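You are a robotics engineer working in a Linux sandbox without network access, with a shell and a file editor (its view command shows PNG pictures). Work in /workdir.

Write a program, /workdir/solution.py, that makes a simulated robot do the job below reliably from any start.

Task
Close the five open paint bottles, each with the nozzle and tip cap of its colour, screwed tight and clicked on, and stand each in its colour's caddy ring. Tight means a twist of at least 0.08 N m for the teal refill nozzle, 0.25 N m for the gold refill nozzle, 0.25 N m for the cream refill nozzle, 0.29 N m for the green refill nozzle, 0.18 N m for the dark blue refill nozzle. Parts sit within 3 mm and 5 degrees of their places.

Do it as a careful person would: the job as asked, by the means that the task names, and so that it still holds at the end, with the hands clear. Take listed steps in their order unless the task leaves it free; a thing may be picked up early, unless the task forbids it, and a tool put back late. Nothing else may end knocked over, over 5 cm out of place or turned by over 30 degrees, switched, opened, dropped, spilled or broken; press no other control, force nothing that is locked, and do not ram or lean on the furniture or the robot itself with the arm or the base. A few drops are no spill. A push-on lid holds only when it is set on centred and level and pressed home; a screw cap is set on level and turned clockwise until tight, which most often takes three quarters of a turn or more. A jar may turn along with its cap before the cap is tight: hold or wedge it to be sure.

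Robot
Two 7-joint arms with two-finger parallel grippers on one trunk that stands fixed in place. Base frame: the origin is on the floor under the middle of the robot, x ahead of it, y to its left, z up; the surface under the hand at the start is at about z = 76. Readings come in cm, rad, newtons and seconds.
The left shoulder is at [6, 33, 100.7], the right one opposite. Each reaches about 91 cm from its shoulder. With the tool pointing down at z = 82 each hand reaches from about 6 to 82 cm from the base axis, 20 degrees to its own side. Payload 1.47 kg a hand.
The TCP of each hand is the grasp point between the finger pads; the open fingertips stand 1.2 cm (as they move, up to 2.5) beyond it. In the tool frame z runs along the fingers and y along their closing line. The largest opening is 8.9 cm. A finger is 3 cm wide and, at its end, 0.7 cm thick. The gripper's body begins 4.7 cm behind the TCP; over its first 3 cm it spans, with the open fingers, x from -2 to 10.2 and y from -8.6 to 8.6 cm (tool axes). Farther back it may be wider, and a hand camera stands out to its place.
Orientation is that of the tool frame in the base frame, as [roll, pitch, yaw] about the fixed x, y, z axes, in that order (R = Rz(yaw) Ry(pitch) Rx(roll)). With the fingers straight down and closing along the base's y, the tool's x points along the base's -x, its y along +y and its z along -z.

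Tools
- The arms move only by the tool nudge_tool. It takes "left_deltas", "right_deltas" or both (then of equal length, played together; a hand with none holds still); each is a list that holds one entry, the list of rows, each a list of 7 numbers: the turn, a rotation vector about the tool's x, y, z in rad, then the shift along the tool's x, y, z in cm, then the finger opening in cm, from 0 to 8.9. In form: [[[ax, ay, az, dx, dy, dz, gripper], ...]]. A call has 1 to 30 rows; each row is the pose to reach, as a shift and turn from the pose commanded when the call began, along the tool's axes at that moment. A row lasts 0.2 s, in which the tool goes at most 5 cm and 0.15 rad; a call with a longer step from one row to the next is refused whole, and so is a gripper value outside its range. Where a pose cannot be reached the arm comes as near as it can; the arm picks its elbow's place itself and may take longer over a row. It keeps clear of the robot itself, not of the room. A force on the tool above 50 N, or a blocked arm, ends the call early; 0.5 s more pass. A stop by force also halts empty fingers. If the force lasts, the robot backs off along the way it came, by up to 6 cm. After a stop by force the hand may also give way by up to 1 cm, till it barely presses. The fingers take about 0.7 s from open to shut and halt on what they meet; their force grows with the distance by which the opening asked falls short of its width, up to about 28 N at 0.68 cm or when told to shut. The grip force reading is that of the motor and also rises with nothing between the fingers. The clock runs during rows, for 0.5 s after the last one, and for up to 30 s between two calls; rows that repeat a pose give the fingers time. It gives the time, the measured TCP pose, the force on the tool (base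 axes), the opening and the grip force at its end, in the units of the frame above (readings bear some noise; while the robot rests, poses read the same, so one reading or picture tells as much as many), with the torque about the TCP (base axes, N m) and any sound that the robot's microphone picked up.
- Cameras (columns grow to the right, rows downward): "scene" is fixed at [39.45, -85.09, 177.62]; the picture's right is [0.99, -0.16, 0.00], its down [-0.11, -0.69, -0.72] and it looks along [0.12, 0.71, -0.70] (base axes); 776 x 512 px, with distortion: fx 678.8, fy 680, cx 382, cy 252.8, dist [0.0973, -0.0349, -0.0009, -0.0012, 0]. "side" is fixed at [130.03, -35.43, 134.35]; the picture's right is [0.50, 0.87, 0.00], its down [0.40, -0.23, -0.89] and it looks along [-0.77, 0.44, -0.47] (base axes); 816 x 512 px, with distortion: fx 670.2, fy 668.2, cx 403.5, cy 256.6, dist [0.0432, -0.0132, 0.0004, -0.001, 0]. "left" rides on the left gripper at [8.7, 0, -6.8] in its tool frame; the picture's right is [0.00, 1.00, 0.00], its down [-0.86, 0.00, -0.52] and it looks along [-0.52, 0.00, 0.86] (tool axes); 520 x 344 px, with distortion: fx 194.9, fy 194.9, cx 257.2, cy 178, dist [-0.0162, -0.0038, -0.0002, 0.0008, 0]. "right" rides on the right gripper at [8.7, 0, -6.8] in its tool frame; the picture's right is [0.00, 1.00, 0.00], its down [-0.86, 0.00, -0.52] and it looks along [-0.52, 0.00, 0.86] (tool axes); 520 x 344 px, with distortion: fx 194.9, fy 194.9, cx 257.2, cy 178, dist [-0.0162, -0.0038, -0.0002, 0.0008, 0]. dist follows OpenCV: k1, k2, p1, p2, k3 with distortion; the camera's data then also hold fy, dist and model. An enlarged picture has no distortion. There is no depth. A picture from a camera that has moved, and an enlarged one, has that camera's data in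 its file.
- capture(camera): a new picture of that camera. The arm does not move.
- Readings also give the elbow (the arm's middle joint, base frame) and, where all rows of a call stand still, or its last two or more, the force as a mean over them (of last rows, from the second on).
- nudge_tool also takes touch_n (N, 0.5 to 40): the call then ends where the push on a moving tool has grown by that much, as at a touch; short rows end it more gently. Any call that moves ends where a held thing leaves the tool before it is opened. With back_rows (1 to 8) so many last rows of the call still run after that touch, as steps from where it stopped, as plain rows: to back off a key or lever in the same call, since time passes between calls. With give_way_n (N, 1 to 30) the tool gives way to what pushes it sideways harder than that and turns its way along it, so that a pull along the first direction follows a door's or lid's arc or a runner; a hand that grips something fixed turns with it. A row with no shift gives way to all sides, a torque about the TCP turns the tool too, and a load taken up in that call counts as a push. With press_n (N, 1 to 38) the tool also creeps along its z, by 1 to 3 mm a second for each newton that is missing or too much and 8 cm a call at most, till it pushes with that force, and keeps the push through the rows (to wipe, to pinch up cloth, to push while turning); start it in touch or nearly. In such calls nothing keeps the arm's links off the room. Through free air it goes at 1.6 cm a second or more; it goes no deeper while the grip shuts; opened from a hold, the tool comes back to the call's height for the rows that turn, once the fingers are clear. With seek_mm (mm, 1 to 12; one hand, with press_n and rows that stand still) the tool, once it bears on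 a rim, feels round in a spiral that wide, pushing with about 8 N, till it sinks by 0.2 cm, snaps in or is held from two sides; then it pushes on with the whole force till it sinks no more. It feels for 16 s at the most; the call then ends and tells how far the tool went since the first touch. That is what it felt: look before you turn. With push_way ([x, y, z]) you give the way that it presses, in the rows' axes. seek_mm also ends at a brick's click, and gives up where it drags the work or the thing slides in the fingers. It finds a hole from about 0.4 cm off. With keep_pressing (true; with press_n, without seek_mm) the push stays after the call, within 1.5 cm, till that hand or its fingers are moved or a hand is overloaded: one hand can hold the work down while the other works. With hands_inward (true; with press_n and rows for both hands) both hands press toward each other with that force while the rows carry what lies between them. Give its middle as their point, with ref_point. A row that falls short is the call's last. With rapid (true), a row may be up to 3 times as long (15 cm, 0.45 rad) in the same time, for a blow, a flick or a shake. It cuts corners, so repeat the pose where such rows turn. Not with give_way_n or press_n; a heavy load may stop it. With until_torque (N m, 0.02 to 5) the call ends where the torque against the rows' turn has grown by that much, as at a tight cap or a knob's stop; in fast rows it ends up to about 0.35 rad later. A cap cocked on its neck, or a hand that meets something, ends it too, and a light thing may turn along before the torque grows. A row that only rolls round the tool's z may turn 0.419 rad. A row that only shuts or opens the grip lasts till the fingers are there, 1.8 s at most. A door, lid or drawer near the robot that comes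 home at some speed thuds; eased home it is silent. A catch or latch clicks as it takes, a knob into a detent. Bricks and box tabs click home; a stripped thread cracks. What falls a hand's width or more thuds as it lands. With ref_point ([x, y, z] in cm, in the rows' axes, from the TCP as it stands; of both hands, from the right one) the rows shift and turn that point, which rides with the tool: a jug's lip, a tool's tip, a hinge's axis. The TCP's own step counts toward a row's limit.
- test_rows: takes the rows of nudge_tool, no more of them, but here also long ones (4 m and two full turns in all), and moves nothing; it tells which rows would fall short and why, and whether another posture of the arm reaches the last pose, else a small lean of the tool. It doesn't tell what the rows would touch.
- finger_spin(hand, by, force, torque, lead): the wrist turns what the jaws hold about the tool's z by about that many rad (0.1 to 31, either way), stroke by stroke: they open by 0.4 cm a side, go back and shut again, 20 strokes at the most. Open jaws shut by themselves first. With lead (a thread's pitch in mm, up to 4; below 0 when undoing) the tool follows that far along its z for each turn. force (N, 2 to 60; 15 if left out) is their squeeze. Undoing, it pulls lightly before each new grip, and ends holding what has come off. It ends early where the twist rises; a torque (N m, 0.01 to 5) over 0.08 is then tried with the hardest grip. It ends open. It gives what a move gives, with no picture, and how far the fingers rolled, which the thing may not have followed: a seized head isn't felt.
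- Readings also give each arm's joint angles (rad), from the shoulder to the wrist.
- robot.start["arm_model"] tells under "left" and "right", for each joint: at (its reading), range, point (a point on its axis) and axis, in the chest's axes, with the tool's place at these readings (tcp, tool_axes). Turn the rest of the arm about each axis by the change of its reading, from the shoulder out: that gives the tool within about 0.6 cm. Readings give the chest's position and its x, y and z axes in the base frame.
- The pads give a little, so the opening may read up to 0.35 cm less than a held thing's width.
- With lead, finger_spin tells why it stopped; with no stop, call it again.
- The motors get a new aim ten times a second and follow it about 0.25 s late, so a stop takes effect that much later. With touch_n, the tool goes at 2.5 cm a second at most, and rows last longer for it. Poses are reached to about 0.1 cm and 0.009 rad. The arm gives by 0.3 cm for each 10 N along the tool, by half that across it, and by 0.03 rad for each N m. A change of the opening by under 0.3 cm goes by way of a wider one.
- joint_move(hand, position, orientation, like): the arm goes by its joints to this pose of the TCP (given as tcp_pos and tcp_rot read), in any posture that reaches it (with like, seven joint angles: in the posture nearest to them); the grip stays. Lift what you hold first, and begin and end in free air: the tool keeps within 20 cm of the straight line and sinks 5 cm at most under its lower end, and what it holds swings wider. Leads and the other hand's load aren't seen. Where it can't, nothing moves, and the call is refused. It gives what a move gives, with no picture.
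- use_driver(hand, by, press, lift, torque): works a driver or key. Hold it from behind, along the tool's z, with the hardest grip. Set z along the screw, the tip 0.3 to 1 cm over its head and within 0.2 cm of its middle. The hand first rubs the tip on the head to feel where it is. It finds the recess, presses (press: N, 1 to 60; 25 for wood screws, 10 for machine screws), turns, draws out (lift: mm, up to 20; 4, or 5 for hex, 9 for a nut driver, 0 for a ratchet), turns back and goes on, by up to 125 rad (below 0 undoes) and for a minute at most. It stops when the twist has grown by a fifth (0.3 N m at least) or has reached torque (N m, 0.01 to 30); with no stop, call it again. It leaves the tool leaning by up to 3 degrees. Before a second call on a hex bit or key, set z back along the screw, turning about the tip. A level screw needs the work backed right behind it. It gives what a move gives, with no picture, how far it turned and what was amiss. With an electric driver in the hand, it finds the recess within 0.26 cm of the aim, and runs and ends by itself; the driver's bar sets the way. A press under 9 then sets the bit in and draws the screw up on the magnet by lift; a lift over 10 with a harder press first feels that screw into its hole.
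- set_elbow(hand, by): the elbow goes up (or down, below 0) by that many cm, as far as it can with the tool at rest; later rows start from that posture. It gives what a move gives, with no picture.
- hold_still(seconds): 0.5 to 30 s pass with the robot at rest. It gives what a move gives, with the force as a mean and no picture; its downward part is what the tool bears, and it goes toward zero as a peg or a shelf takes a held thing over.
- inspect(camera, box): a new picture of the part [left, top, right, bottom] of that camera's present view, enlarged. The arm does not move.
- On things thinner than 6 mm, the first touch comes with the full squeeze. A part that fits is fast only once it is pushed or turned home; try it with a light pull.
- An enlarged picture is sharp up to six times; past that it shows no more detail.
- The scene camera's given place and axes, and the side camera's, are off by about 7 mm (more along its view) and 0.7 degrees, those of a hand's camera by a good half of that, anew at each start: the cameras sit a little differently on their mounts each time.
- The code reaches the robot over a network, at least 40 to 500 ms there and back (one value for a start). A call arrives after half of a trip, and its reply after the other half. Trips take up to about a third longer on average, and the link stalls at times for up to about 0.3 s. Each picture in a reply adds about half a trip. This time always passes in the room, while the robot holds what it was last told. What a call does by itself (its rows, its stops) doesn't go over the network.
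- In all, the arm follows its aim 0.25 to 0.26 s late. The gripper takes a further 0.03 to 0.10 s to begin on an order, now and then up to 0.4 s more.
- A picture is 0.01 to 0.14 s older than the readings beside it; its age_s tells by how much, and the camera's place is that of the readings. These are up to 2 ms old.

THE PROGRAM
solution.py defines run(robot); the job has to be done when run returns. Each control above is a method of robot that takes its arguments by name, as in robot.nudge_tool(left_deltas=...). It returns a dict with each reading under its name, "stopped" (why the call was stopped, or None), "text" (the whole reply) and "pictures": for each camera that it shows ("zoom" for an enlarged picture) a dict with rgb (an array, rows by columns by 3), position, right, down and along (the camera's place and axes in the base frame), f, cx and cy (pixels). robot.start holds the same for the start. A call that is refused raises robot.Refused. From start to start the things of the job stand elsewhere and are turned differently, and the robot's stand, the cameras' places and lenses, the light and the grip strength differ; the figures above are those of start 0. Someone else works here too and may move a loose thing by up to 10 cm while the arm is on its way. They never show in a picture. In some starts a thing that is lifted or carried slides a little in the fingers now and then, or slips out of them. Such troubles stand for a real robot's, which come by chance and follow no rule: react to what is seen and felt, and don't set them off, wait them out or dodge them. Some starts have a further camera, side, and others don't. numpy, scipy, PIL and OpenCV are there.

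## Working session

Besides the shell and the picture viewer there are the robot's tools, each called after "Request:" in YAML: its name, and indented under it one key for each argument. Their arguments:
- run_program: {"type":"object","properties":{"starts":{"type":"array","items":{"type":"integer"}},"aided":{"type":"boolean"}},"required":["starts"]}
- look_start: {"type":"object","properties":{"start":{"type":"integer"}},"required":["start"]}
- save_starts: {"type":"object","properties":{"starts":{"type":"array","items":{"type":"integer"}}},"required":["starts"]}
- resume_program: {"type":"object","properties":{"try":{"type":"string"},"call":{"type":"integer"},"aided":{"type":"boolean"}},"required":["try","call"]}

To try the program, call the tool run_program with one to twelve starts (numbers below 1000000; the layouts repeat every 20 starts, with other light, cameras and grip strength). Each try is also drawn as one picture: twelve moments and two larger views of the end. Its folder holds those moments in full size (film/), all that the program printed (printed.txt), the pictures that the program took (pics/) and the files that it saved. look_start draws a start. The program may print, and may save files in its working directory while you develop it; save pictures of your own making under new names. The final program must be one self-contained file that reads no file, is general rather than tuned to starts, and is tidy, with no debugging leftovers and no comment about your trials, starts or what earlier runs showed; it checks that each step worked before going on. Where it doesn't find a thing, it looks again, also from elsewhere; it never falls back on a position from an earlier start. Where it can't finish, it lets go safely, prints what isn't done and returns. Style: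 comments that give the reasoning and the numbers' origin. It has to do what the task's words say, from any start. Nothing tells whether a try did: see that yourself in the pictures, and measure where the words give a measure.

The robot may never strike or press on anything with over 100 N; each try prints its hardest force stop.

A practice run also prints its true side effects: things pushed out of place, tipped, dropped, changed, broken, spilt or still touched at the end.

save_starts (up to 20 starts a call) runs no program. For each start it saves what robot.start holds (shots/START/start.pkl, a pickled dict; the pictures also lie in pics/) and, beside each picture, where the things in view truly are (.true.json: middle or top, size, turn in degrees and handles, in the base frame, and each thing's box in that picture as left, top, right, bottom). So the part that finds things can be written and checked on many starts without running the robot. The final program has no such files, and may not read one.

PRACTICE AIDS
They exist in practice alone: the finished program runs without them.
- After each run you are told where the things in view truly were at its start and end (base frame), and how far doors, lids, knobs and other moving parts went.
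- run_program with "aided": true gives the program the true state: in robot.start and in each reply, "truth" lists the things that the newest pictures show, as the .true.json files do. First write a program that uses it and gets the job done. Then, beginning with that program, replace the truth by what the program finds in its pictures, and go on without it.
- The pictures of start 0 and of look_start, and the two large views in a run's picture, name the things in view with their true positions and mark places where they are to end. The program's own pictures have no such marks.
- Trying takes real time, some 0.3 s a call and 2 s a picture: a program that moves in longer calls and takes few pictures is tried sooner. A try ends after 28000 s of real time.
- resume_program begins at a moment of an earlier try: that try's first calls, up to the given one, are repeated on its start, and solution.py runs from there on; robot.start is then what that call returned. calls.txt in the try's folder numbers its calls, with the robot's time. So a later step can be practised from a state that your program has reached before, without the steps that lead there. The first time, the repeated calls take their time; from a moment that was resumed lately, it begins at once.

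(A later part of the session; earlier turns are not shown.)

```bash
cd /workdir; cat src/40_find* src/45_world*
```

```text
# ---------------------------------------------------------------- finding things

class TopView:
    """The table seen from above, made by averaging many pictures at some height. What is at that
    height comes out sharp and strong; what is higher or lower is smeared out by the parallax."""
    CELL = .3

    def __init__(self, views):
        self.views, self.layers = views, {}
        self.x, self.y = np.arange(22, 96, self.CELL), np.arange(-69, 72, self.CELL)

    def grid(self, z):
        return np.stack(np.broadcast_arrays(self.x[:, None], self.y, z), -1)

    def average(self, z, measure):
        """The mean over the views of measure(view, rgb), which gives a stack of images."""
        X, total = self.grid(z), 0
        count = np.zeros(X.shape[:2], np.float32)
        for view in self.views:
            coarse = X[::4, ::4]
            seen = view.shows(coarse.reshape(-1, 3)).reshape(coarse.shape[:2])
            if seen.any():
                rows, columns = (np.flatnonzero(seen.any(k)) * 4 for k in (1, 0))
                part = np.s_[rows[0]:rows[-1] + 1, columns[0]:columns[-1] + 1]
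                uv = view.pixels(X[part])
                seen = np.kron(seen, np.ones((4, 4), bool))[part] & ((uv > 0) & (uv < view.size - 1)).all(-1)
                images = np.array(measure(view, view.sample(uv)))
                total = np.zeros((len(images),) + count.shape, np.float32) if np.isscalar(total) else total
                total[(..., *part)] += seen * images
                count[part] += seen
        return total / (count + .3)

    def layer(self, h):
        """For each colour, the mean likeness at h above the table."""
        if h not in self.layers:
            names = COLOURS + ('black',)
            means = self.average(TABLE + h, lambda view, rgb: view.matches(names, rgb, True))
            self.layers[h] = dict(zip(names, means))
        return self.layers[h]

    def blur(self, image, cm):
        return cv2.GaussianBlur(image, (0, 0), cm / self.CELL)

    def guesses(self, kind, colour, allowed):
        """Where the middle of such a thing might be, the likeliest places first."""
        if kind == 'bottle':
            low, mid, high = (self.layer(h)[colour] for h in (2.6, 5.1, 9))
            maps, inner, outer = [(low + mid + high) / 3, low - high], 1.8, 6
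        elif kind == 'nozzle':
            maps = [np.sqrt(self.blur(self.layer(h)[colour], .7) * self.blur(self.layer(h)['black'], .7))
                    for h in (1.8, 1.)]
            # A nozzle that lies in the shade may show nothing but its black collar.
            maps, inner, outer = maps + [.3 * self.layer(1.)['black']], .4, 2.5
        else:
            maps, inner, outer = [self.layer(h)[colour] for h in (1.8, 1., 3.3)], .3, 1.2
        score = np.max([self.blur(image, inner) - self.blur(image, outer) for image in maps], 0)
        top = np.argwhere((score == ndimage.maximum_filter(score, int(5 * inner / self.CELL))) & (score > .02))
        top = top[np.argsort(-score[tuple(top.T)])][:300]
        places = np.c_[self.x[top[:, 0]], self.y[top[:, 1]], np.full(len(top), TABLE + 1.5)]
        return places[allowed(places)]

    def rings(self):
        """The caddy's row of rings, at the place and direction where all five rims show best."""
        r = self.CELL * np.hypot(*np.mgrid[-15:16, -15:16])
        rim, round_it = np.abs(r - 2.55) < .25, np.abs(r - 3.7) < .5
        kernel = np.float32(rim / rim.sum() - .5 * round_it / round_it.sum())
        maps = [self.blur(cv2.filter2D(self.layer(5.1)[colour], -1, kernel), .3) for colour in COLOURS]
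        best = []
        for yaw in np.radians(np.arange(0, 360, 2.)):
            step = heading(yaw)[:2] * RING_PITCH / self.CELL
            score = sum(np.roll(m, np.int32(np.round((2 - k) * step)), (0, 1)) for k, m in enumerate(maps))
            best.append((score.max(), yaw, *np.unravel_index(score.argmax(), score.shape)))
        _, yaw, i, j = max(best)
        middle = np.array([self.x[i], self.y[j], TABLE + MAT + CADDY_BASE])
        return [Thing('ring', colour, middle + (k - 2) * RING_PITCH * heading(yaw))
                for k, colour in enumerate(COLOURS)]

    def slab(self, mask, length, width, top):
        """The box of this size whose sides run along most of the outline of a mask's largest patch, or
        None. Sun spots and things at its edge then do not shift it."""
        mask = np.uint8(ndimage.binary_opening(mask, np.ones((5, 5))))
        if not mask.any():
            return None
        j, i = max(cv2.findContours(mask, cv2.RETR_EXTERNAL, cv2.CHAIN_APPROX_NONE)[-2], key=len)[:, 0].T
        X = self.grid(top)[i, j]
        middle = X.mean(0)

        def sides(yaw, size):
            """How much of the outline lies on two sides that far apart, and the shift that centres them."""
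            along, shifts = (X - middle) @ heading(yaw), np.arange(-size / 3, size / 3, .1)
            middles = np.r_[along - (size - self.CELL) / 2, along + (size - self.CELL) / 2]
            counts = ndimage.gaussian_filter1d(np.float32(np.histogram(middles, shifts)[0]), 2.5)
            return np.r_[counts.max(), (shifts[counts.argmax()] + .05) * heading(yaw)]

        yaws = np.radians(np.arange(0, 180, .25))
        fits = np.array([sides(yaw, length) + sides(yaw + np.pi / 2, width) for yaw in yaws])
        best = fits[:, 0].argmax()
        return upright_box(middle + fits[best, 1:], yaws[best], length, width, TABLE - 1, top)

    def mat(self):
        """The mat, 76 by 33 cm, is the patch that is bluer than the table, by about 0.15 in log blue/red."""
        def measure(view, rgb):
            tone = tones(rgb)
            grey = (np.abs(tone - view.grey) < [.15, .2, .7]).all(-1)
            return [grey, grey * (tone[..., 1] - tone[..., 0])]
        share, blue = self.average(TABLE + MAT, measure)
        blue = self.blur(blue, .3) / (self.blur(share, .3) + .01)
        plain = (share > .5) & (self.grid(0.)[..., 0] < 80)
        low, high = np.percentile(blue[plain], [25, 85])
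        return self.slab(plain & (blue > (low + high) / 2), 76, 33, TABLE + MAT)

    def strip(self, free):
        """The peg strip, 23 by 3.6 cm: the largest patch of wood among the cells that `free` allows."""
        def measure(view, rgb):
            red, blue, _ = np.moveaxis(tones(rgb) - view.grey, -1, 0)
            return [(red > .12) & (blue < -.12)]
        z = TABLE + MAT + STRIP
        return self.slab((self.average(z, measure)[0] > .55) & free(self.grid(z)), 23, 3.6, z)


# Thicknesses and spacings in cm, measured in the pictures.
MAT, STRIP, CADDY_BASE, RING_PITCH = .8, .8, 1.2, 6.


def stereo(views):
    """Points on edges and texture, from three wide views a few cm apart (a plane sweep)."""
    def detail(view):
        light = np.log(np.float32(view.rgb[:240]).mean(-1) + 10)
        return cv2.GaussianBlur(light, (0, 0), .7) - cv2.GaussianBlur(light, (0, 0), 3)

    def lens(view):
        return np.array([[view.f, 0, view.centre[0]], [0, view.f, view.centre[1]], [0, 0, 1]])

    first, (eye, axes), (own, *others) = views[0], views[0].camera(), map(detail, views)
    v, u = np.nonzero(cv2.Canny(np.uint8(np.clip(128 + 300 * own, 0, 255)), 25, 50))
    # Inverse depths from 110 to 11 cm, in steps of about half a pixel of parallax.
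    nearness = np.arange(1 / 110, 1 / 11, 1 / 1100)
    cost = np.zeros((len(nearness), len(u)), np.float32)
    for view, other in zip(views[1:], others):
        origin, frame = view.camera()
        for k, near in enumerate(nearness):
            H = lens(view) @ frame.T @ (axes + near * np.outer(eye - origin, UP)) @ np.linalg.inv(lens(first))
            moved = cv2.warpPerspective(other, H, own.shape[::-1], flags=cv2.INTER_LINEAR | cv2.WARP_INVERSE_MAP)
            cost[k] += cv2.blur((moved - own) ** 2, (7, 7))[v, u]
    k, n = np.clip(cost.argmin(0), 1, len(cost) - 2), np.arange(len(u))
    before, best, after = cost[k - 1, n], cost[k, n], cost[k + 1, n]
    rival = np.where(np.abs(np.arange(len(cost))[:, None] - k) > 4, cost, np.inf).min(0)
    near = nearness[k] + np.clip(.5 * (before - after) / (before + after - 2 * best + 1e-9), -1, 1) / 1100
    X = eye + np.c_[(np.c_[u, v] - first.centre) / first.f, np.ones(len(u))] / near[:, None] @ axes.T
    X = X[(best < .35 * rival) & (best < .5 * cv2.blur(own ** 2, (7, 7))[v, u]) & (X[:, 2] > TABLE + 4.5)]
    return X[np.all([view.shows(X) for view in views], 0)]


def find_board(points, views):
    """The raised board behind the mat: its front is the longest straight edge 7 to 11 cm up."""
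    X = points[np.abs(points[:, 2] - TABLE - 9) < 2]
    cells = np.unique(np.round(X[:, :2] * 2), axis=0) / 2
    lines = []
    for yaw in np.radians(np.arange(-30, 30, .5)):
        counts, edges = np.histogram(cells @ heading(yaw)[:2], np.arange(20, 110, .5))
        counts = np.convolve(counts, [1, 1, 1], 'same')
        lines.append((counts.max(), yaw, edges[counts.argmax()] + .25))
    count, yaw, depth = max(lines)
    if count < 100:
        return None
    X = X[np.abs(X @ heading(yaw) - depth) < 1]
    along = heading(yaw + np.pi / 2)
    # Other things may lie on that line too: keep the longest run without a gap of 8 cm.
    run = np.sort(X @ along)
    run = max(np.split(run, 1 + np.flatnonzero(np.diff(run) > 8)), key=np.ptp)
    ends, top = run[[0, -1]], np.median(X[:, 2])
    # Stereo is good to 1 cm. The views from all round sharpen that: near each end, look for the line
    # where the lit top meets the darker front in all of them.
    dx, dz = np.meshgrid(np.arange(-1.5, 1.5, .1), np.arange(-1.5, 1.5, .1))
    found = []
    for part in (.25, .75):
        middle = heading(yaw) * depth + along * (ends[0] + part * np.ptp(ends)) + UP * top
        lines = middle + dx[..., None] * heading(yaw) + dz[..., None] * UP
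        lines = lines.reshape(-1, 1, 3) + np.linspace(-10, 10, 15)[:, None] * along
        score = np.zeros(len(lines))
        for view in views:
            seen = view.shows(lines[len(lines) // 2])
            lit, dark = (tones(view.sample(view.pixels(lines + s * (heading(yaw) + UP))))[..., 2] for s in (.15, -.15))
            score += np.clip(lit - dark, 0, .25) @ seen
        found.append(lines[score.argmax()].mean(0))
    yaw = np.arctan2(found[0][0] - found[1][0], found[1][1] - found[0][1])
    front = np.mean(found, 0)
    # It is some 30 cm deep and 3.3 cm thick.
    return upright_box(front + 15 * heading(yaw), yaw, 30, np.ptp(ends) + 1, front[2] - 3.3, front[2])
# ---------------------------------------------------------------- what is where

STANDING = [1, 1, .05, .001, .001, .001]
LYING = [1.5, 1.5, .05, .02, .02, .4]
LEANING = [.6, .6, .4, .2, .2, .2]
# Least rating at which a thing counts as seen. Right poses rate 0.35 to 0.95, wrong ones under 0.2.
SEEN = {'bottle': .22, 'nozzle': .25, 'cap': .45, 'ring': .25}
SURE, LIKELY = 1.3, .5
# How high a thing's foot is over that of what it goes on or in, and how far it slides to get there.
SEATS = {'nozzle': (11.5, .7), 'cap': (13.7, 1.6), 'bottle': (0, 3.15)}


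class World:
    """The things of the job, the surfaces they stand on, and all else that the arms must not touch."""
    CORNER = np.array([0, -100, TABLE])

    def __init__(self):
        self.things = {(kind, colour): Thing(kind, colour, [0, 0, 0]) for kind in SEEN for colour in COLOURS}
        self.lost, self.ghosts = set(self.things.values()), []
        self.mat = self.strip = self.base = self.board = self.samples = self.pegs = self.clutter = None

    @property
    def floors(self):
        return [box for box in (self.mat, self.strip, self.base) if box]

    @property
    def walls(self):
        return [box for box in (self.board, self.samples) if box]

    def loose(self, without=()):
        """The things whose place is known and that no hand carries."""
        return [thing for thing in self.things.values()
                if not thing.hand and thing not in self.lost and thing not in without]

    def put(self, thing, pose):
        thing.foot, thing.axis, thing.hand = pose.foot, pose.axis, None
        self.lost.discard(thing)

    def seat(self, thing):
        """What a thing is to go on or in, and its pose there; None while that is not ready for it."""
        onto = self.things['ring' if thing.kind == 'bottle' else 'bottle', thing.colour]
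        ready = onto in self.loose() and (thing.kind != 'cap' or 'nozzle' in onto.parts)
        return (onto, thing.copy(onto.at(SEATS[thing.kind][0]), onto.axis)) if ready else None

    def seated(self, thing):
        onto, goal = self.seat(thing) or (None, None)
        return bool(onto and thing in self.loose() and norm(thing.foot - goal.foot) < .5 and norm(thing.axis - goal.axis) < .15)

    def balls(self, without=()):
        return np.concatenate([NO_BALLS] + [thing.balls() for thing in self.loose(without)])

    def support(self, X):
        """The height of the surface under points."""
        return np.max([TABLE + 0 * X[..., 0]] + [np.where(box.inset(X) > 0, box.top, TABLE) for box in self.floors], 0)

    def resting(self, thing, middle, yaw=None):
        """Poses at rest under a point: standing, or lying with the top toward `yaw`. Near the edge of
        a floor there is one for each level."""
        shape = thing.shape
        tilt = 0. if yaw is None else shape.lying
        axis = np.sin(tilt) * heading(yaw or 0.) + np.cos(tilt) * UP
        x, y, _ = middle - axis * shape.height / 2
        levels = sorted(set(self.support(middle + 1.2 * heading(np.arange(8) * np.pi / 4))))
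        rise = np.max(shape.outline @ [np.sin(tilt), -np.cos(tilt)])
        return [thing.copy([x, y, z + rise], axis) for z in levels]

    def anchored(self, thing):
        """A copy of a thing; if that stands on a floor, then exactly so. Measurements start from this,
        or their errors would add up."""
        for pose in self.resting(thing, thing.middle):
            if thing.tilt < 2 and abs(pose.foot[2] - thing.foot[2]) < .35:
                return pose
        return thing.copy()

    def room(self, balls, without=(), extra=()):
        """Least distance of each group of spheres from the floors, and (up to 4 cm) from everything else."""
        X, r = balls[..., :3].reshape(-1, 3), balls[..., 3].ravel()
        bottom = X[:, 2] - r
        floor, rest = bottom - TABLE, np.full(len(r), 4.)
        for box, gap in [(box, floor) for box in self.floors] + [(box, rest) for box in self.walls]:
            near = np.flatnonzero(bottom < box.top + 4)
            gap[near] = np.minimum(gap[near], box.distance(X[near]) - r[near])
        x, y, z = np.float32(X.T)
        reach = np.float32(r + 4)
        for thing in [*self.loose(without), *extra] + [self.pegs] * bool(self.pegs):
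            centre, size = thing.bounds()
            centre = np.float32(centre)
            near = np.flatnonzero((x - centre[0]) ** 2 + (y - centre[1]) ** 2 + (z - centre[2]) ** 2 < (reach + size) ** 2)
            if len(near):
                rest[near] = np.minimum(rest[near], thing.distance(X[near]) - r[near])
        if self.clutter is not None:
            cells = np.clip(np.int32(X - self.CORNER + .5), 0, np.array(self.clutter.shape) - 1)
            rest = np.minimum(rest, self.clutter[tuple(cells.T)] - r)
        return floor.reshape(balls.shape[:-1]).min(-1), rest.reshape(balls.shape[:-1]).min(-1)

    def set_floors(self, top):
        """Find the mat, and the strip on it with its five pegs, 4.5 cm apart and 1.3 cm high."""
        self.mat = top.mat()
        self.strip = self.mat and top.strip(lambda X: (self.mat.inset(X) > 0) & (self.base.inset(X) < -1))
        if self.strip:
            feet = self.strip.middle + np.outer(np.arange(-9, 10, 4.5), self.strip.axes[:, 0])
            self.pegs = Balls(np.array([(*foot[:2], self.strip.top + h, .35) for foot in feet for h in (.35, 1.)]))

    def set_base(self):
        """The caddy's base plate, 31 by 7.6 cm, lies under the row of rings."""
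        feet = np.array([self.things['ring', colour].foot for colour in COLOURS])
        x, y, _ = feet[-1] - feet[0]
        self.base = upright_box(feet.mean(0), np.arctan2(y, x), 31, 7.6, TABLE - 1, TABLE + MAT + CADDY_BASE)

    def set_samples(self, points):
        """Five finished bottles lie side by side on the board, 1 cm or more behind its edge. A box of
        their size leaves the hand more room at that edge than the scattered stereo points would."""
        board = self.board
        on = points[(board.inset(points) > 1) & (np.abs(points[:, 2] - board.top - 3.5) < 1.5)]
        if len(on) > 300:
            across = np.median((on - board.middle) @ board.axes[:, 1])
            self.samples = Box(board.middle + board.axes @ [-5, across, board.half[2] + 2.25], board.axes, (18, 27, 4.5), .25)

    def set_clutter(self, points):
        """Keep the stereo points that belong to nothing known, as a map of distances in 1 cm cells."""
        known = [thing.distance(points) for thing in self.loose()] + [box.distance(points) for box in self.walls]
        points = points[(np.min(known, 0) > 2.5) & (points[:, 0] > 22)]
        counts = np.histogramdd(points - self.CORNER + .5, [np.arange(n + 1) for n in (120, 200, 60)])[0]
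        # Mismatches give lone points; real edges give dozens within a cell's neighbourhood.
        solid = (counts > 0) & (27 * ndimage.uniform_filter(counts, 3) > 8)
        # Specks that stand alone are mismatches too: real things fill 60 cells or more.
        groups = ndimage.label(ndimage.binary_dilation(solid, iterations=2))[0]
        solid &= np.bincount(groups[solid], minlength=groups.max() + 1)[groups] > 20
        # A point is good to about 1 cm.
        self.clutter = np.float32(ndimage.distance_transform_edt(~solid) - 1) if solid.any() else None

    def best_views(self, views, place, count):
        others = self.balls()
        others = others[norm(others[:, :3] - place) > 6]
        views = [view for view in views if view.shows(place[None], others)[0]]
        return sorted(views, key=lambda view: norm(view.origin - place) / view.f)[:count]

    def belief(self, pose, views, thing):
        """A pose's rating in units of the least that counts as seen; less if little of it is in sight,
        or if the thing was sought there in vain before, and nothing if it is inside something else."""
        score, share = rate(pose, views, self.balls([thing]))
        sound = pose.kind == 'ring' or self.room(pose.balls())[0] > -.55 and all(
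            other.distance(pose.middle) > 0 or other.kind != 'ring' and pose.middle[2] > TABLE + 11
            for other in self.loose([thing]))
        failures = sum(ghost is thing and norm(place - pose.middle) < 1.5 for ghost, place in self.ghosts)
        return sound * .7 ** failures * score / SEEN[pose.kind] * share / (share + 1)

    def refine(self, thing, guess, views):
        """The belief in the best pose near a guess, and that pose. One at rest is preferred to a free one."""
        others, free, reach = self.balls([thing]), guess.copy(), .3 + .3 * thing.shape.radius
        views = self.best_views(views, guess.middle, 10)
        for _ in range(2):
            fit([free], views, reach, LEANING, others)
        rated = [(.85 * self.belief(free, views, thing), free)]
        yaw, doubt = (None, STANDING) if free.tilt < 45 else (np.arctan2(free.axis[1], free.axis[0]), LYING)
        for pose in self.resting(thing, free.middle, yaw):
            fit([pose], views, reach, doubt, others)
            rated.append((self.belief(pose, views, thing), pose))
        return max(rated, key=lambda pair: pair[0])

    def search(self, thing, top, thorough):
        """The best pose of a lost thing, and the belief in it: on its seat, or where the top view suggests."""
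        def allowed(places):
            taken = [other.distance(places) - (2.5 if other.kind == 'bottle' else .7) for other in self.loose()]
            return np.min(taken + [6 - box.inset(places) for box in self.walls], 0) > 0

        others, seat = self.balls(), self.seat(thing)
        found = [self.refine(thing, seat[1], top.views) if seat else (0, None)]
        yaws = [None, *np.radians(np.arange(0, 360, 30))] if thorough else [None]
        for place in top.guesses(thing.kind, thing.colour, allowed)[:10 if thorough else 4]:
            if found[-1][0] > SURE:
                break
            views = self.best_views(top.views, place + UP * thing.shape.height / 4, 4)
            poses = [pose for yaw in yaws for pose in self.resting(thing, place, yaw)]
            for pose in poses:
                fit([pose], views, .45 + .4 * pose.shape.radius, LYING if pose.tilt > 45 else STANDING, others)
            poses.sort(key=lambda pose: -rate(pose, views, others)[0])
            found.append(max((self.refine(thing, pose, top.views) for pose in poses[:1 + 2 * thorough]),
                             key=lambda pair: pair[0]))
        return max(found, key=lambda pair: pair[0])
```

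```bash
cd /workdir; cat src/50_body* src/55_eyes*
```

```text
# ---------------------------------------------------------------- moving

class Trouble(Exception):
    """A step did not go as it should."""


class NoWay(Trouble):
    """A grasp or a path was not found or not reached; nothing has been disturbed."""


class Body:
    """The robot's controls, with its latest readings and what each hand carries."""

    def __init__(self, robot):
        self.robot, self.state, self.clicks = robot, robot.start, 0
        self.arms = {hand: Arm(robot.start, hand) for hand in HANDS}
        self.opening, self.load = dict.fromkeys(HANDS, WIDE_OPEN), dict.fromkeys(HANDS)
        self.corrections = dict.fromkeys(HANDS, (np.zeros(3), np.eye(3)))
        # Rows count from the commanded pose. The joints move in steps of 0.1 degrees, which scatters
        # the tool by 0.5 mm round that pose, so it is reckoned along and not just read.
        self.commanded = {hand: self.pose(hand) for hand in HANDS}

    def call(self, name, **arguments):
        try:
            reply = getattr(self.robot, name)(**arguments)
        except self.robot.Refused as refusal:
            raise NoWay(f'{name} was refused ({refusal})') from None
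        self.clicks += any(line.startswith('heard') and ('snap' in line or 'click' in line)
                           for line in reply.get('text', '').split('\n'))
        if 'left_tcp_pos' in reply:
            self.state = reply
        return reply

    def read(self, hand, name):
        return np.array(self.state[f'{hand}_{name}'], float)

    def pose(self, hand):
        shift, turn = self.corrections[hand]
        return self.read(hand, 'tcp_pos') + shift, turn @ Rotation.from_euler('xyz', self.read(hand, 'tcp_rot')).as_matrix()

    def correct(self, hand, p, R):
        """Take note of where the tool truly is. Its readings err by up to 2 mm, but smoothly."""
        now, axes = self.pose(hand)
        for poses in (self.corrections, self.commanded):
            poses[hand] = poses[hand][0] + p - now, rotation(rotvec(R @ axes.T @ poses[hand][1]))

    def posture(self, hand):
        return self.read(hand, 'joint angles')

    def gap(self, hand):
        return float(self.read(hand, 'finger_gap'))

    def balls(self, hand):
        """Spheres that cover the gripper, and spheres that cover the arm, as they stand."""
        return carried(gripper_balls(self.gap(hand)), *self.pose(hand)), arm_balls(self.arms[hand], self.posture(hand))

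    def pads(self, hand):
        return pad_boxes(*self.pose(hand), self.gap(hand))

    def held(self, hand):
        """What the hand carries, in the base frame."""
        (p, R), load = self.pose(hand), self.load[hand]
        return load.copy(p + R @ load.foot, R @ load.axis)

    def rows(self, hand, rows, **options):
        """Run rows of turn and shift. Returns whether a guard asked for in the options stopped them."""
        rows, (p, R), gap = np.asarray(rows, float), self.commanded[hand], self.gap(hand)
        reply = self.call('nudge_tool', **{hand + '_deltas': [[[*row, self.opening[hand]] for row in rows.tolist()]]}, **options)
        p, R, (now, axes) = p + R @ rows[-1, 3:], R @ rotation(rows[-1, :3]), self.pose(hand)
        short = 'out of reach' in reply['text']
        gain = 1 if reply['stopped'] or short or 'press_n' in options else .25
        self.commanded[hand] = p + gain * (now - p), rotation(gain * rotvec(axes @ R.T)) @ R
        self.check_grip(hand, gap)
        if short:
            raise NoWay(f'the {hand} arm fell short')
        if reply['stopped'] and not options:
            raise Trouble(f'the {hand} arm was stopped ({reply["stopped"]})')
        return bool(reply['stopped'])

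    def slide(self, hand, p, R=None, long=False, step=2.8, **options):
        """Move straight to a pose, easing in and out; `step` is the mean length of a row."""
        p0, R0 = self.commanded[hand]
        R, axis = R0 if R is None else R, self.load[hand].axis if self.load[hand] else UP
        _, turning = between(p0, R0, p, R, np.linspace(0, 1, 9), axis, long)
        # Easing peaks at 1.5 times the mean speed, which must stay within 5 cm and 0.15 rad a row.
        count = max(norm(p - p0) / step, norm(rotvec(inverse(turning[:-1]) @ turning[1:])).sum() / .09) + 1
        pieces = int(count / 30) + 1
        s = np.linspace(0, 1, int(count / pieces) + 2)[1:]
        for piece in range(pieces):
            P, turning = between(p0, R0, p, R, (piece + s * s * (3 - 2 * s)) / pieces, axis, long)
            now, axes = self.commanded[hand]
            if self.rows(hand, np.c_[rotvec(axes.T @ turning), (P - now) @ axes], **options):
                return True
        return False

    def shift(self, hand, by, **options):
        return self.slide(hand, self.commanded[hand][0] + by, **options)

    def roll(self, hand, angle, step, **options):
        """Turn the tool about its own axis; clockwise seen from behind."""
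        angles = np.linspace(0, angle, int(abs(angle) / step) + 2)[1:]
        return self.rows(hand, np.outer(angles, [0, 0, 1, 0, 0, 0]), **options)

    def fingers(self, hand, opening):
        self.opening[hand] = opening
        self.rows(hand, np.zeros((1, 6)))

    def swing(self, hand, p, R, q, retries=2):
        """Go to a pose by the joints, ending in the posture nearest to q. Where the tool would stray far
        from the straight line the robot picks a path of its own or refuses, so such a move is made in halves."""
        path = np.linspace(self.posture(hand), q, 13)
        P, axes = self.arms[hand].forward(path)[:2]
        if norm(P - np.linspace(P[0], P[-1], 13)).max() < 15 and P[:, 2].min() > min(P[0, 2], P[-1, 2]) - 3.5:
            try:
                return self.joint_move(hand, p, R, q)
            except NoWay:
                retries -= 1
                if retries < 0:
                    raise
        self.swing(hand, P[6], axes[6], path[6], retries)
        self.swing(hand, p, R, q, retries)

    def joint_move(self, hand, p, R, q):
        gap = self.gap(hand)
        reply = self.call('joint_move', hand=hand, position=p.tolist(), like=q.tolist(),
                          orientation=euler(R).tolist())
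        self.corrections[hand], self.commanded[hand] = (np.zeros(3), np.eye(3)), (p, R)
        if reply['stopped'] or norm(self.pose(hand)[0] - p) > .5:
            self.commanded[hand] = self.pose(hand)
            self.check_grip(hand, gap)
            raise Trouble(f'the {hand} arm did not arrive ({reply["stopped"]})')
        self.check_grip(hand, gap)

    def check_grip(self, hand, gap):
        """The fingers close in when what they held has gone, or has slid to a thinner part."""
        if self.load[hand] and self.gap(hand) < gap - .4:
            raise Trouble(f'the {self.load[hand]} slipped in the fingers')
# ---------------------------------------------------------------- looking

# Where a hand stops to survey the table: x, y toward its own side, z (cm); yaw, lean and roll (degrees);
# whether it also takes a stereo triple. All lie well above the tallest things, and between them the two
# hands see each spot of the table from several sides.
STATIONS = [(27, 34, 111, 0, 15, 0, False), (34, 9, 111, -5, 40, 0, True), (50, 8, 111, 0, -4, -15, False),
            (62, 9, 111, 0, 12, 35, False), (62, 36, 111, 0, 10, -25, True), (50, 38, 112, -80, 35, 0, False),
            (50, 14, 111, 75, 35, 0, False), (42, 12, 111, 65, 55, 0, True)]


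class Eyes:
    """The two hand cameras. The fixed ones are too far off and too loosely placed for this job."""

    def __init__(self, body, world):
        self.body, self.world, self.stances = body, world, {}
        self.mounts = {hand: PoseError([.4, .4, .6], .007) for hand in HANDS}
        self.lenses = {hand: body.state['pictures'][hand] for hand in HANDS}

    def look(self, hand, box=(0, 0, 1, 1)):
        """A view of a part of the camera's picture, given in fractions of its size."""
        size = np.tile(self.lenses[hand]['rgb'].shape[1::-1], 2)
        box = np.round(np.clip(box, 0, 1) * size).astype(int).tolist()
        picture = self.body.call('inspect', camera=hand, box=box)['pictures']['zoom']
        R = np.array([picture[k] for k in ('right', 'down', 'along')]).T @ CAMERA_AXES.T
        self.body.correct(hand, picture['position'] - R @ CAMERA_AT, R)
        # The reported pose errs by up to 1 mm, alike for all pictures taken in one stance.
        stance = self.stances.setdefault(tuple(picture['position']), PoseError([.06] * 3, .0012))
        return View(picture, hand, self.mounts[hand], stance, {h: self.body.pose(h) for h in HANDS},
                    np.concatenate([balls for h in HANDS for balls in self.body.balls(h)]),
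                    [pad for h in HANDS for pad in self.body.pads(h)], self.world.walls + self.world.floors)

    def zoom(self, hand, balls):
        """A view that just takes in the spheres, but with no more than about 45 pixels to the cm."""
        (p, R), lens = self.body.pose(hand), self.lenses[hand]
        X = ((balls[:, :3] - p) @ R - CAMERA_AT) @ CAMERA_AXES
        depth, size = np.maximum(X[:, 2:], 3), np.array(lens['rgb'].shape[1::-1])
        uv, margin = [lens['cx'], lens['cy']] + lens['f'] * X[:, :2] / depth, lens['f'] * (balls[:, 3:] + 1.3) / depth
        low, high = np.clip([(uv - margin).min(0) / size, (uv + margin).max(0) / size], 0, 1)
        half = np.clip(max(*(high - low), lens['f'] / depth.mean() / 45), 1 / 6, 1) / 2
        middle = np.clip((low + high) / 2, half, 1 - half)
        return self.look(hand, np.r_[middle - half, middle + half])

    def tour(self, hand, shift):
        """Views from all stations, moved by `shift`, and the stereo triples among them."""
        arm, views, triples = self.body.arms[hand], [], []
        for x, y, z, yaw, lean, roll, triple in STATIONS:
            p, R = np.array([x, arm.side * y, z]) + shift, tool_axes(*np.radians([arm.side * yaw, lean, arm.side * roll]))
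            q, strain = arm.postures(p, R)
            try:
                self.body.swing(hand, p, R, q[strain.argmin()])
            except NoWay:
                continue
            # The lower part of the picture shows only the fingers.
            views += [self.look(hand, (left, 0, left + .54, .54)) for left in (.04, .42)]
            if triple:
                triples.append([self.look(hand)])
                for step in 3.5 * heading(np.radians(arm.side * yaw) + np.array([0, arm.side * np.pi / 2])):
                    self.body.slide(hand, p + step, R)
                    triples[-1].append(self.look(hand))
        return views, triples

    def calibrate(self, views, reach, stances=False):
        """Fit the standing things, and with them how the cameras sit on their mounts."""
        standing = [thing for thing in self.world.loose() if thing.tilt < 1]
        errors = [*self.mounts.values()] + [view.stance for view in views if stances]
        fit(standing, views, reach, [2, 2, .1, .001, .001, .001], errors=errors)

    def locate(self, views, triples):
        """Bring the world up to date: confirm what is known, and search for the rest."""
        world = self.world

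        def search(kind, thorough, enough):
            for thing in [thing for thing in world.things.values() if thing in world.lost and thing.kind == kind]:
                belief, pose = world.search(thing, top, thorough)
                if belief > enough:
                    world.put(thing, pose)

        def confirm():
            for thing in world.loose():
                belief, pose = world.refine(thing, thing, views)
                if thing.kind != 'ring':
                    world.put(thing, pose)
                if belief < LIKELY:
                    world.lost.add(thing)

        def screen():
            for view in views:
                view.walls = world.walls + world.floors
            return TopView(views)

        confirm()
        rings = [world.things['ring', colour] for colour in COLOURS]
        if world.lost.intersection(rings):
            for ring, pose in zip(rings, TopView(views).rings()):
                world.put(ring, pose)
        self.calibrate(views, 1.2)
        world.set_base()
        world.set_floors(TopView(views))
        if not world.mat:
            raise Trouble('the mat was not found')
        top = screen()
        search('bottle', False, SURE)
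        self.calibrate(views, .8)
        points = np.concatenate([stereo(triple) for triple in triples])
        world.board = find_board(points, views) or world.board
        if world.board:
            world.set_samples(points)
        # Sure finds first: they rule out their places for the doubtful ones.
        top = screen()
        search('nozzle', False, SURE)
        search('cap', False, SURE)
        self.calibrate(views, .4, True)
        for kind in ('bottle', 'nozzle', 'cap'):
            search(kind, True, LIKELY)
        confirm()
        world.set_base()
        world.set_clutter(points)

    def measure(self, things, views, doubts):
        """Fit things to close views, in the frame of the first view's arm; whichever is in sight but not
        borne out is lost. A held thing is felt to be there, however poorly it shows."""
        world, others, fits = self.world, self.world.balls(things), []
        for view in views:
            view.stance.doubt = np.repeat((.03, .001) if view.hand == views[0].hand else (.2, .002), 3)
        # A wide search may lock on to the wrong edges, so it must rate twice as well as a narrow one.
        for reach, slack, credit in ((.35, 1, 2), (1., 3, 1)):
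            poses = [thing.copy() if thing.hand else world.anchored(thing) for thing in things]
            for view in views:
                view.stance.value = np.zeros(6)
            fit(poses, views, reach, np.multiply(doubts, [slack, slack, 1, slack, slack, slack]), others,
                [view.stance for view in views])
            ratings = [rate(pose, views, others, [other for other in poses if other is not pose]) for pose in poses]
            fits.append((credit * np.prod([score + .03 for score, _ in ratings]), poses, ratings))
        _, poses, ratings = max(fits, key=lambda fit: fit[0])
        for thing, pose, (score, share) in zip(things, poses, ratings):
            if not thing.hand and share > .3 and score < .45 * SEEN[thing.kind]:
                world.lost.add(thing)
                world.ghosts.append((thing, thing.middle))
                raise Trouble(f'the {thing} is not where it should be')
            thing.foot, thing.axis = pose.foot, pose.axis
```

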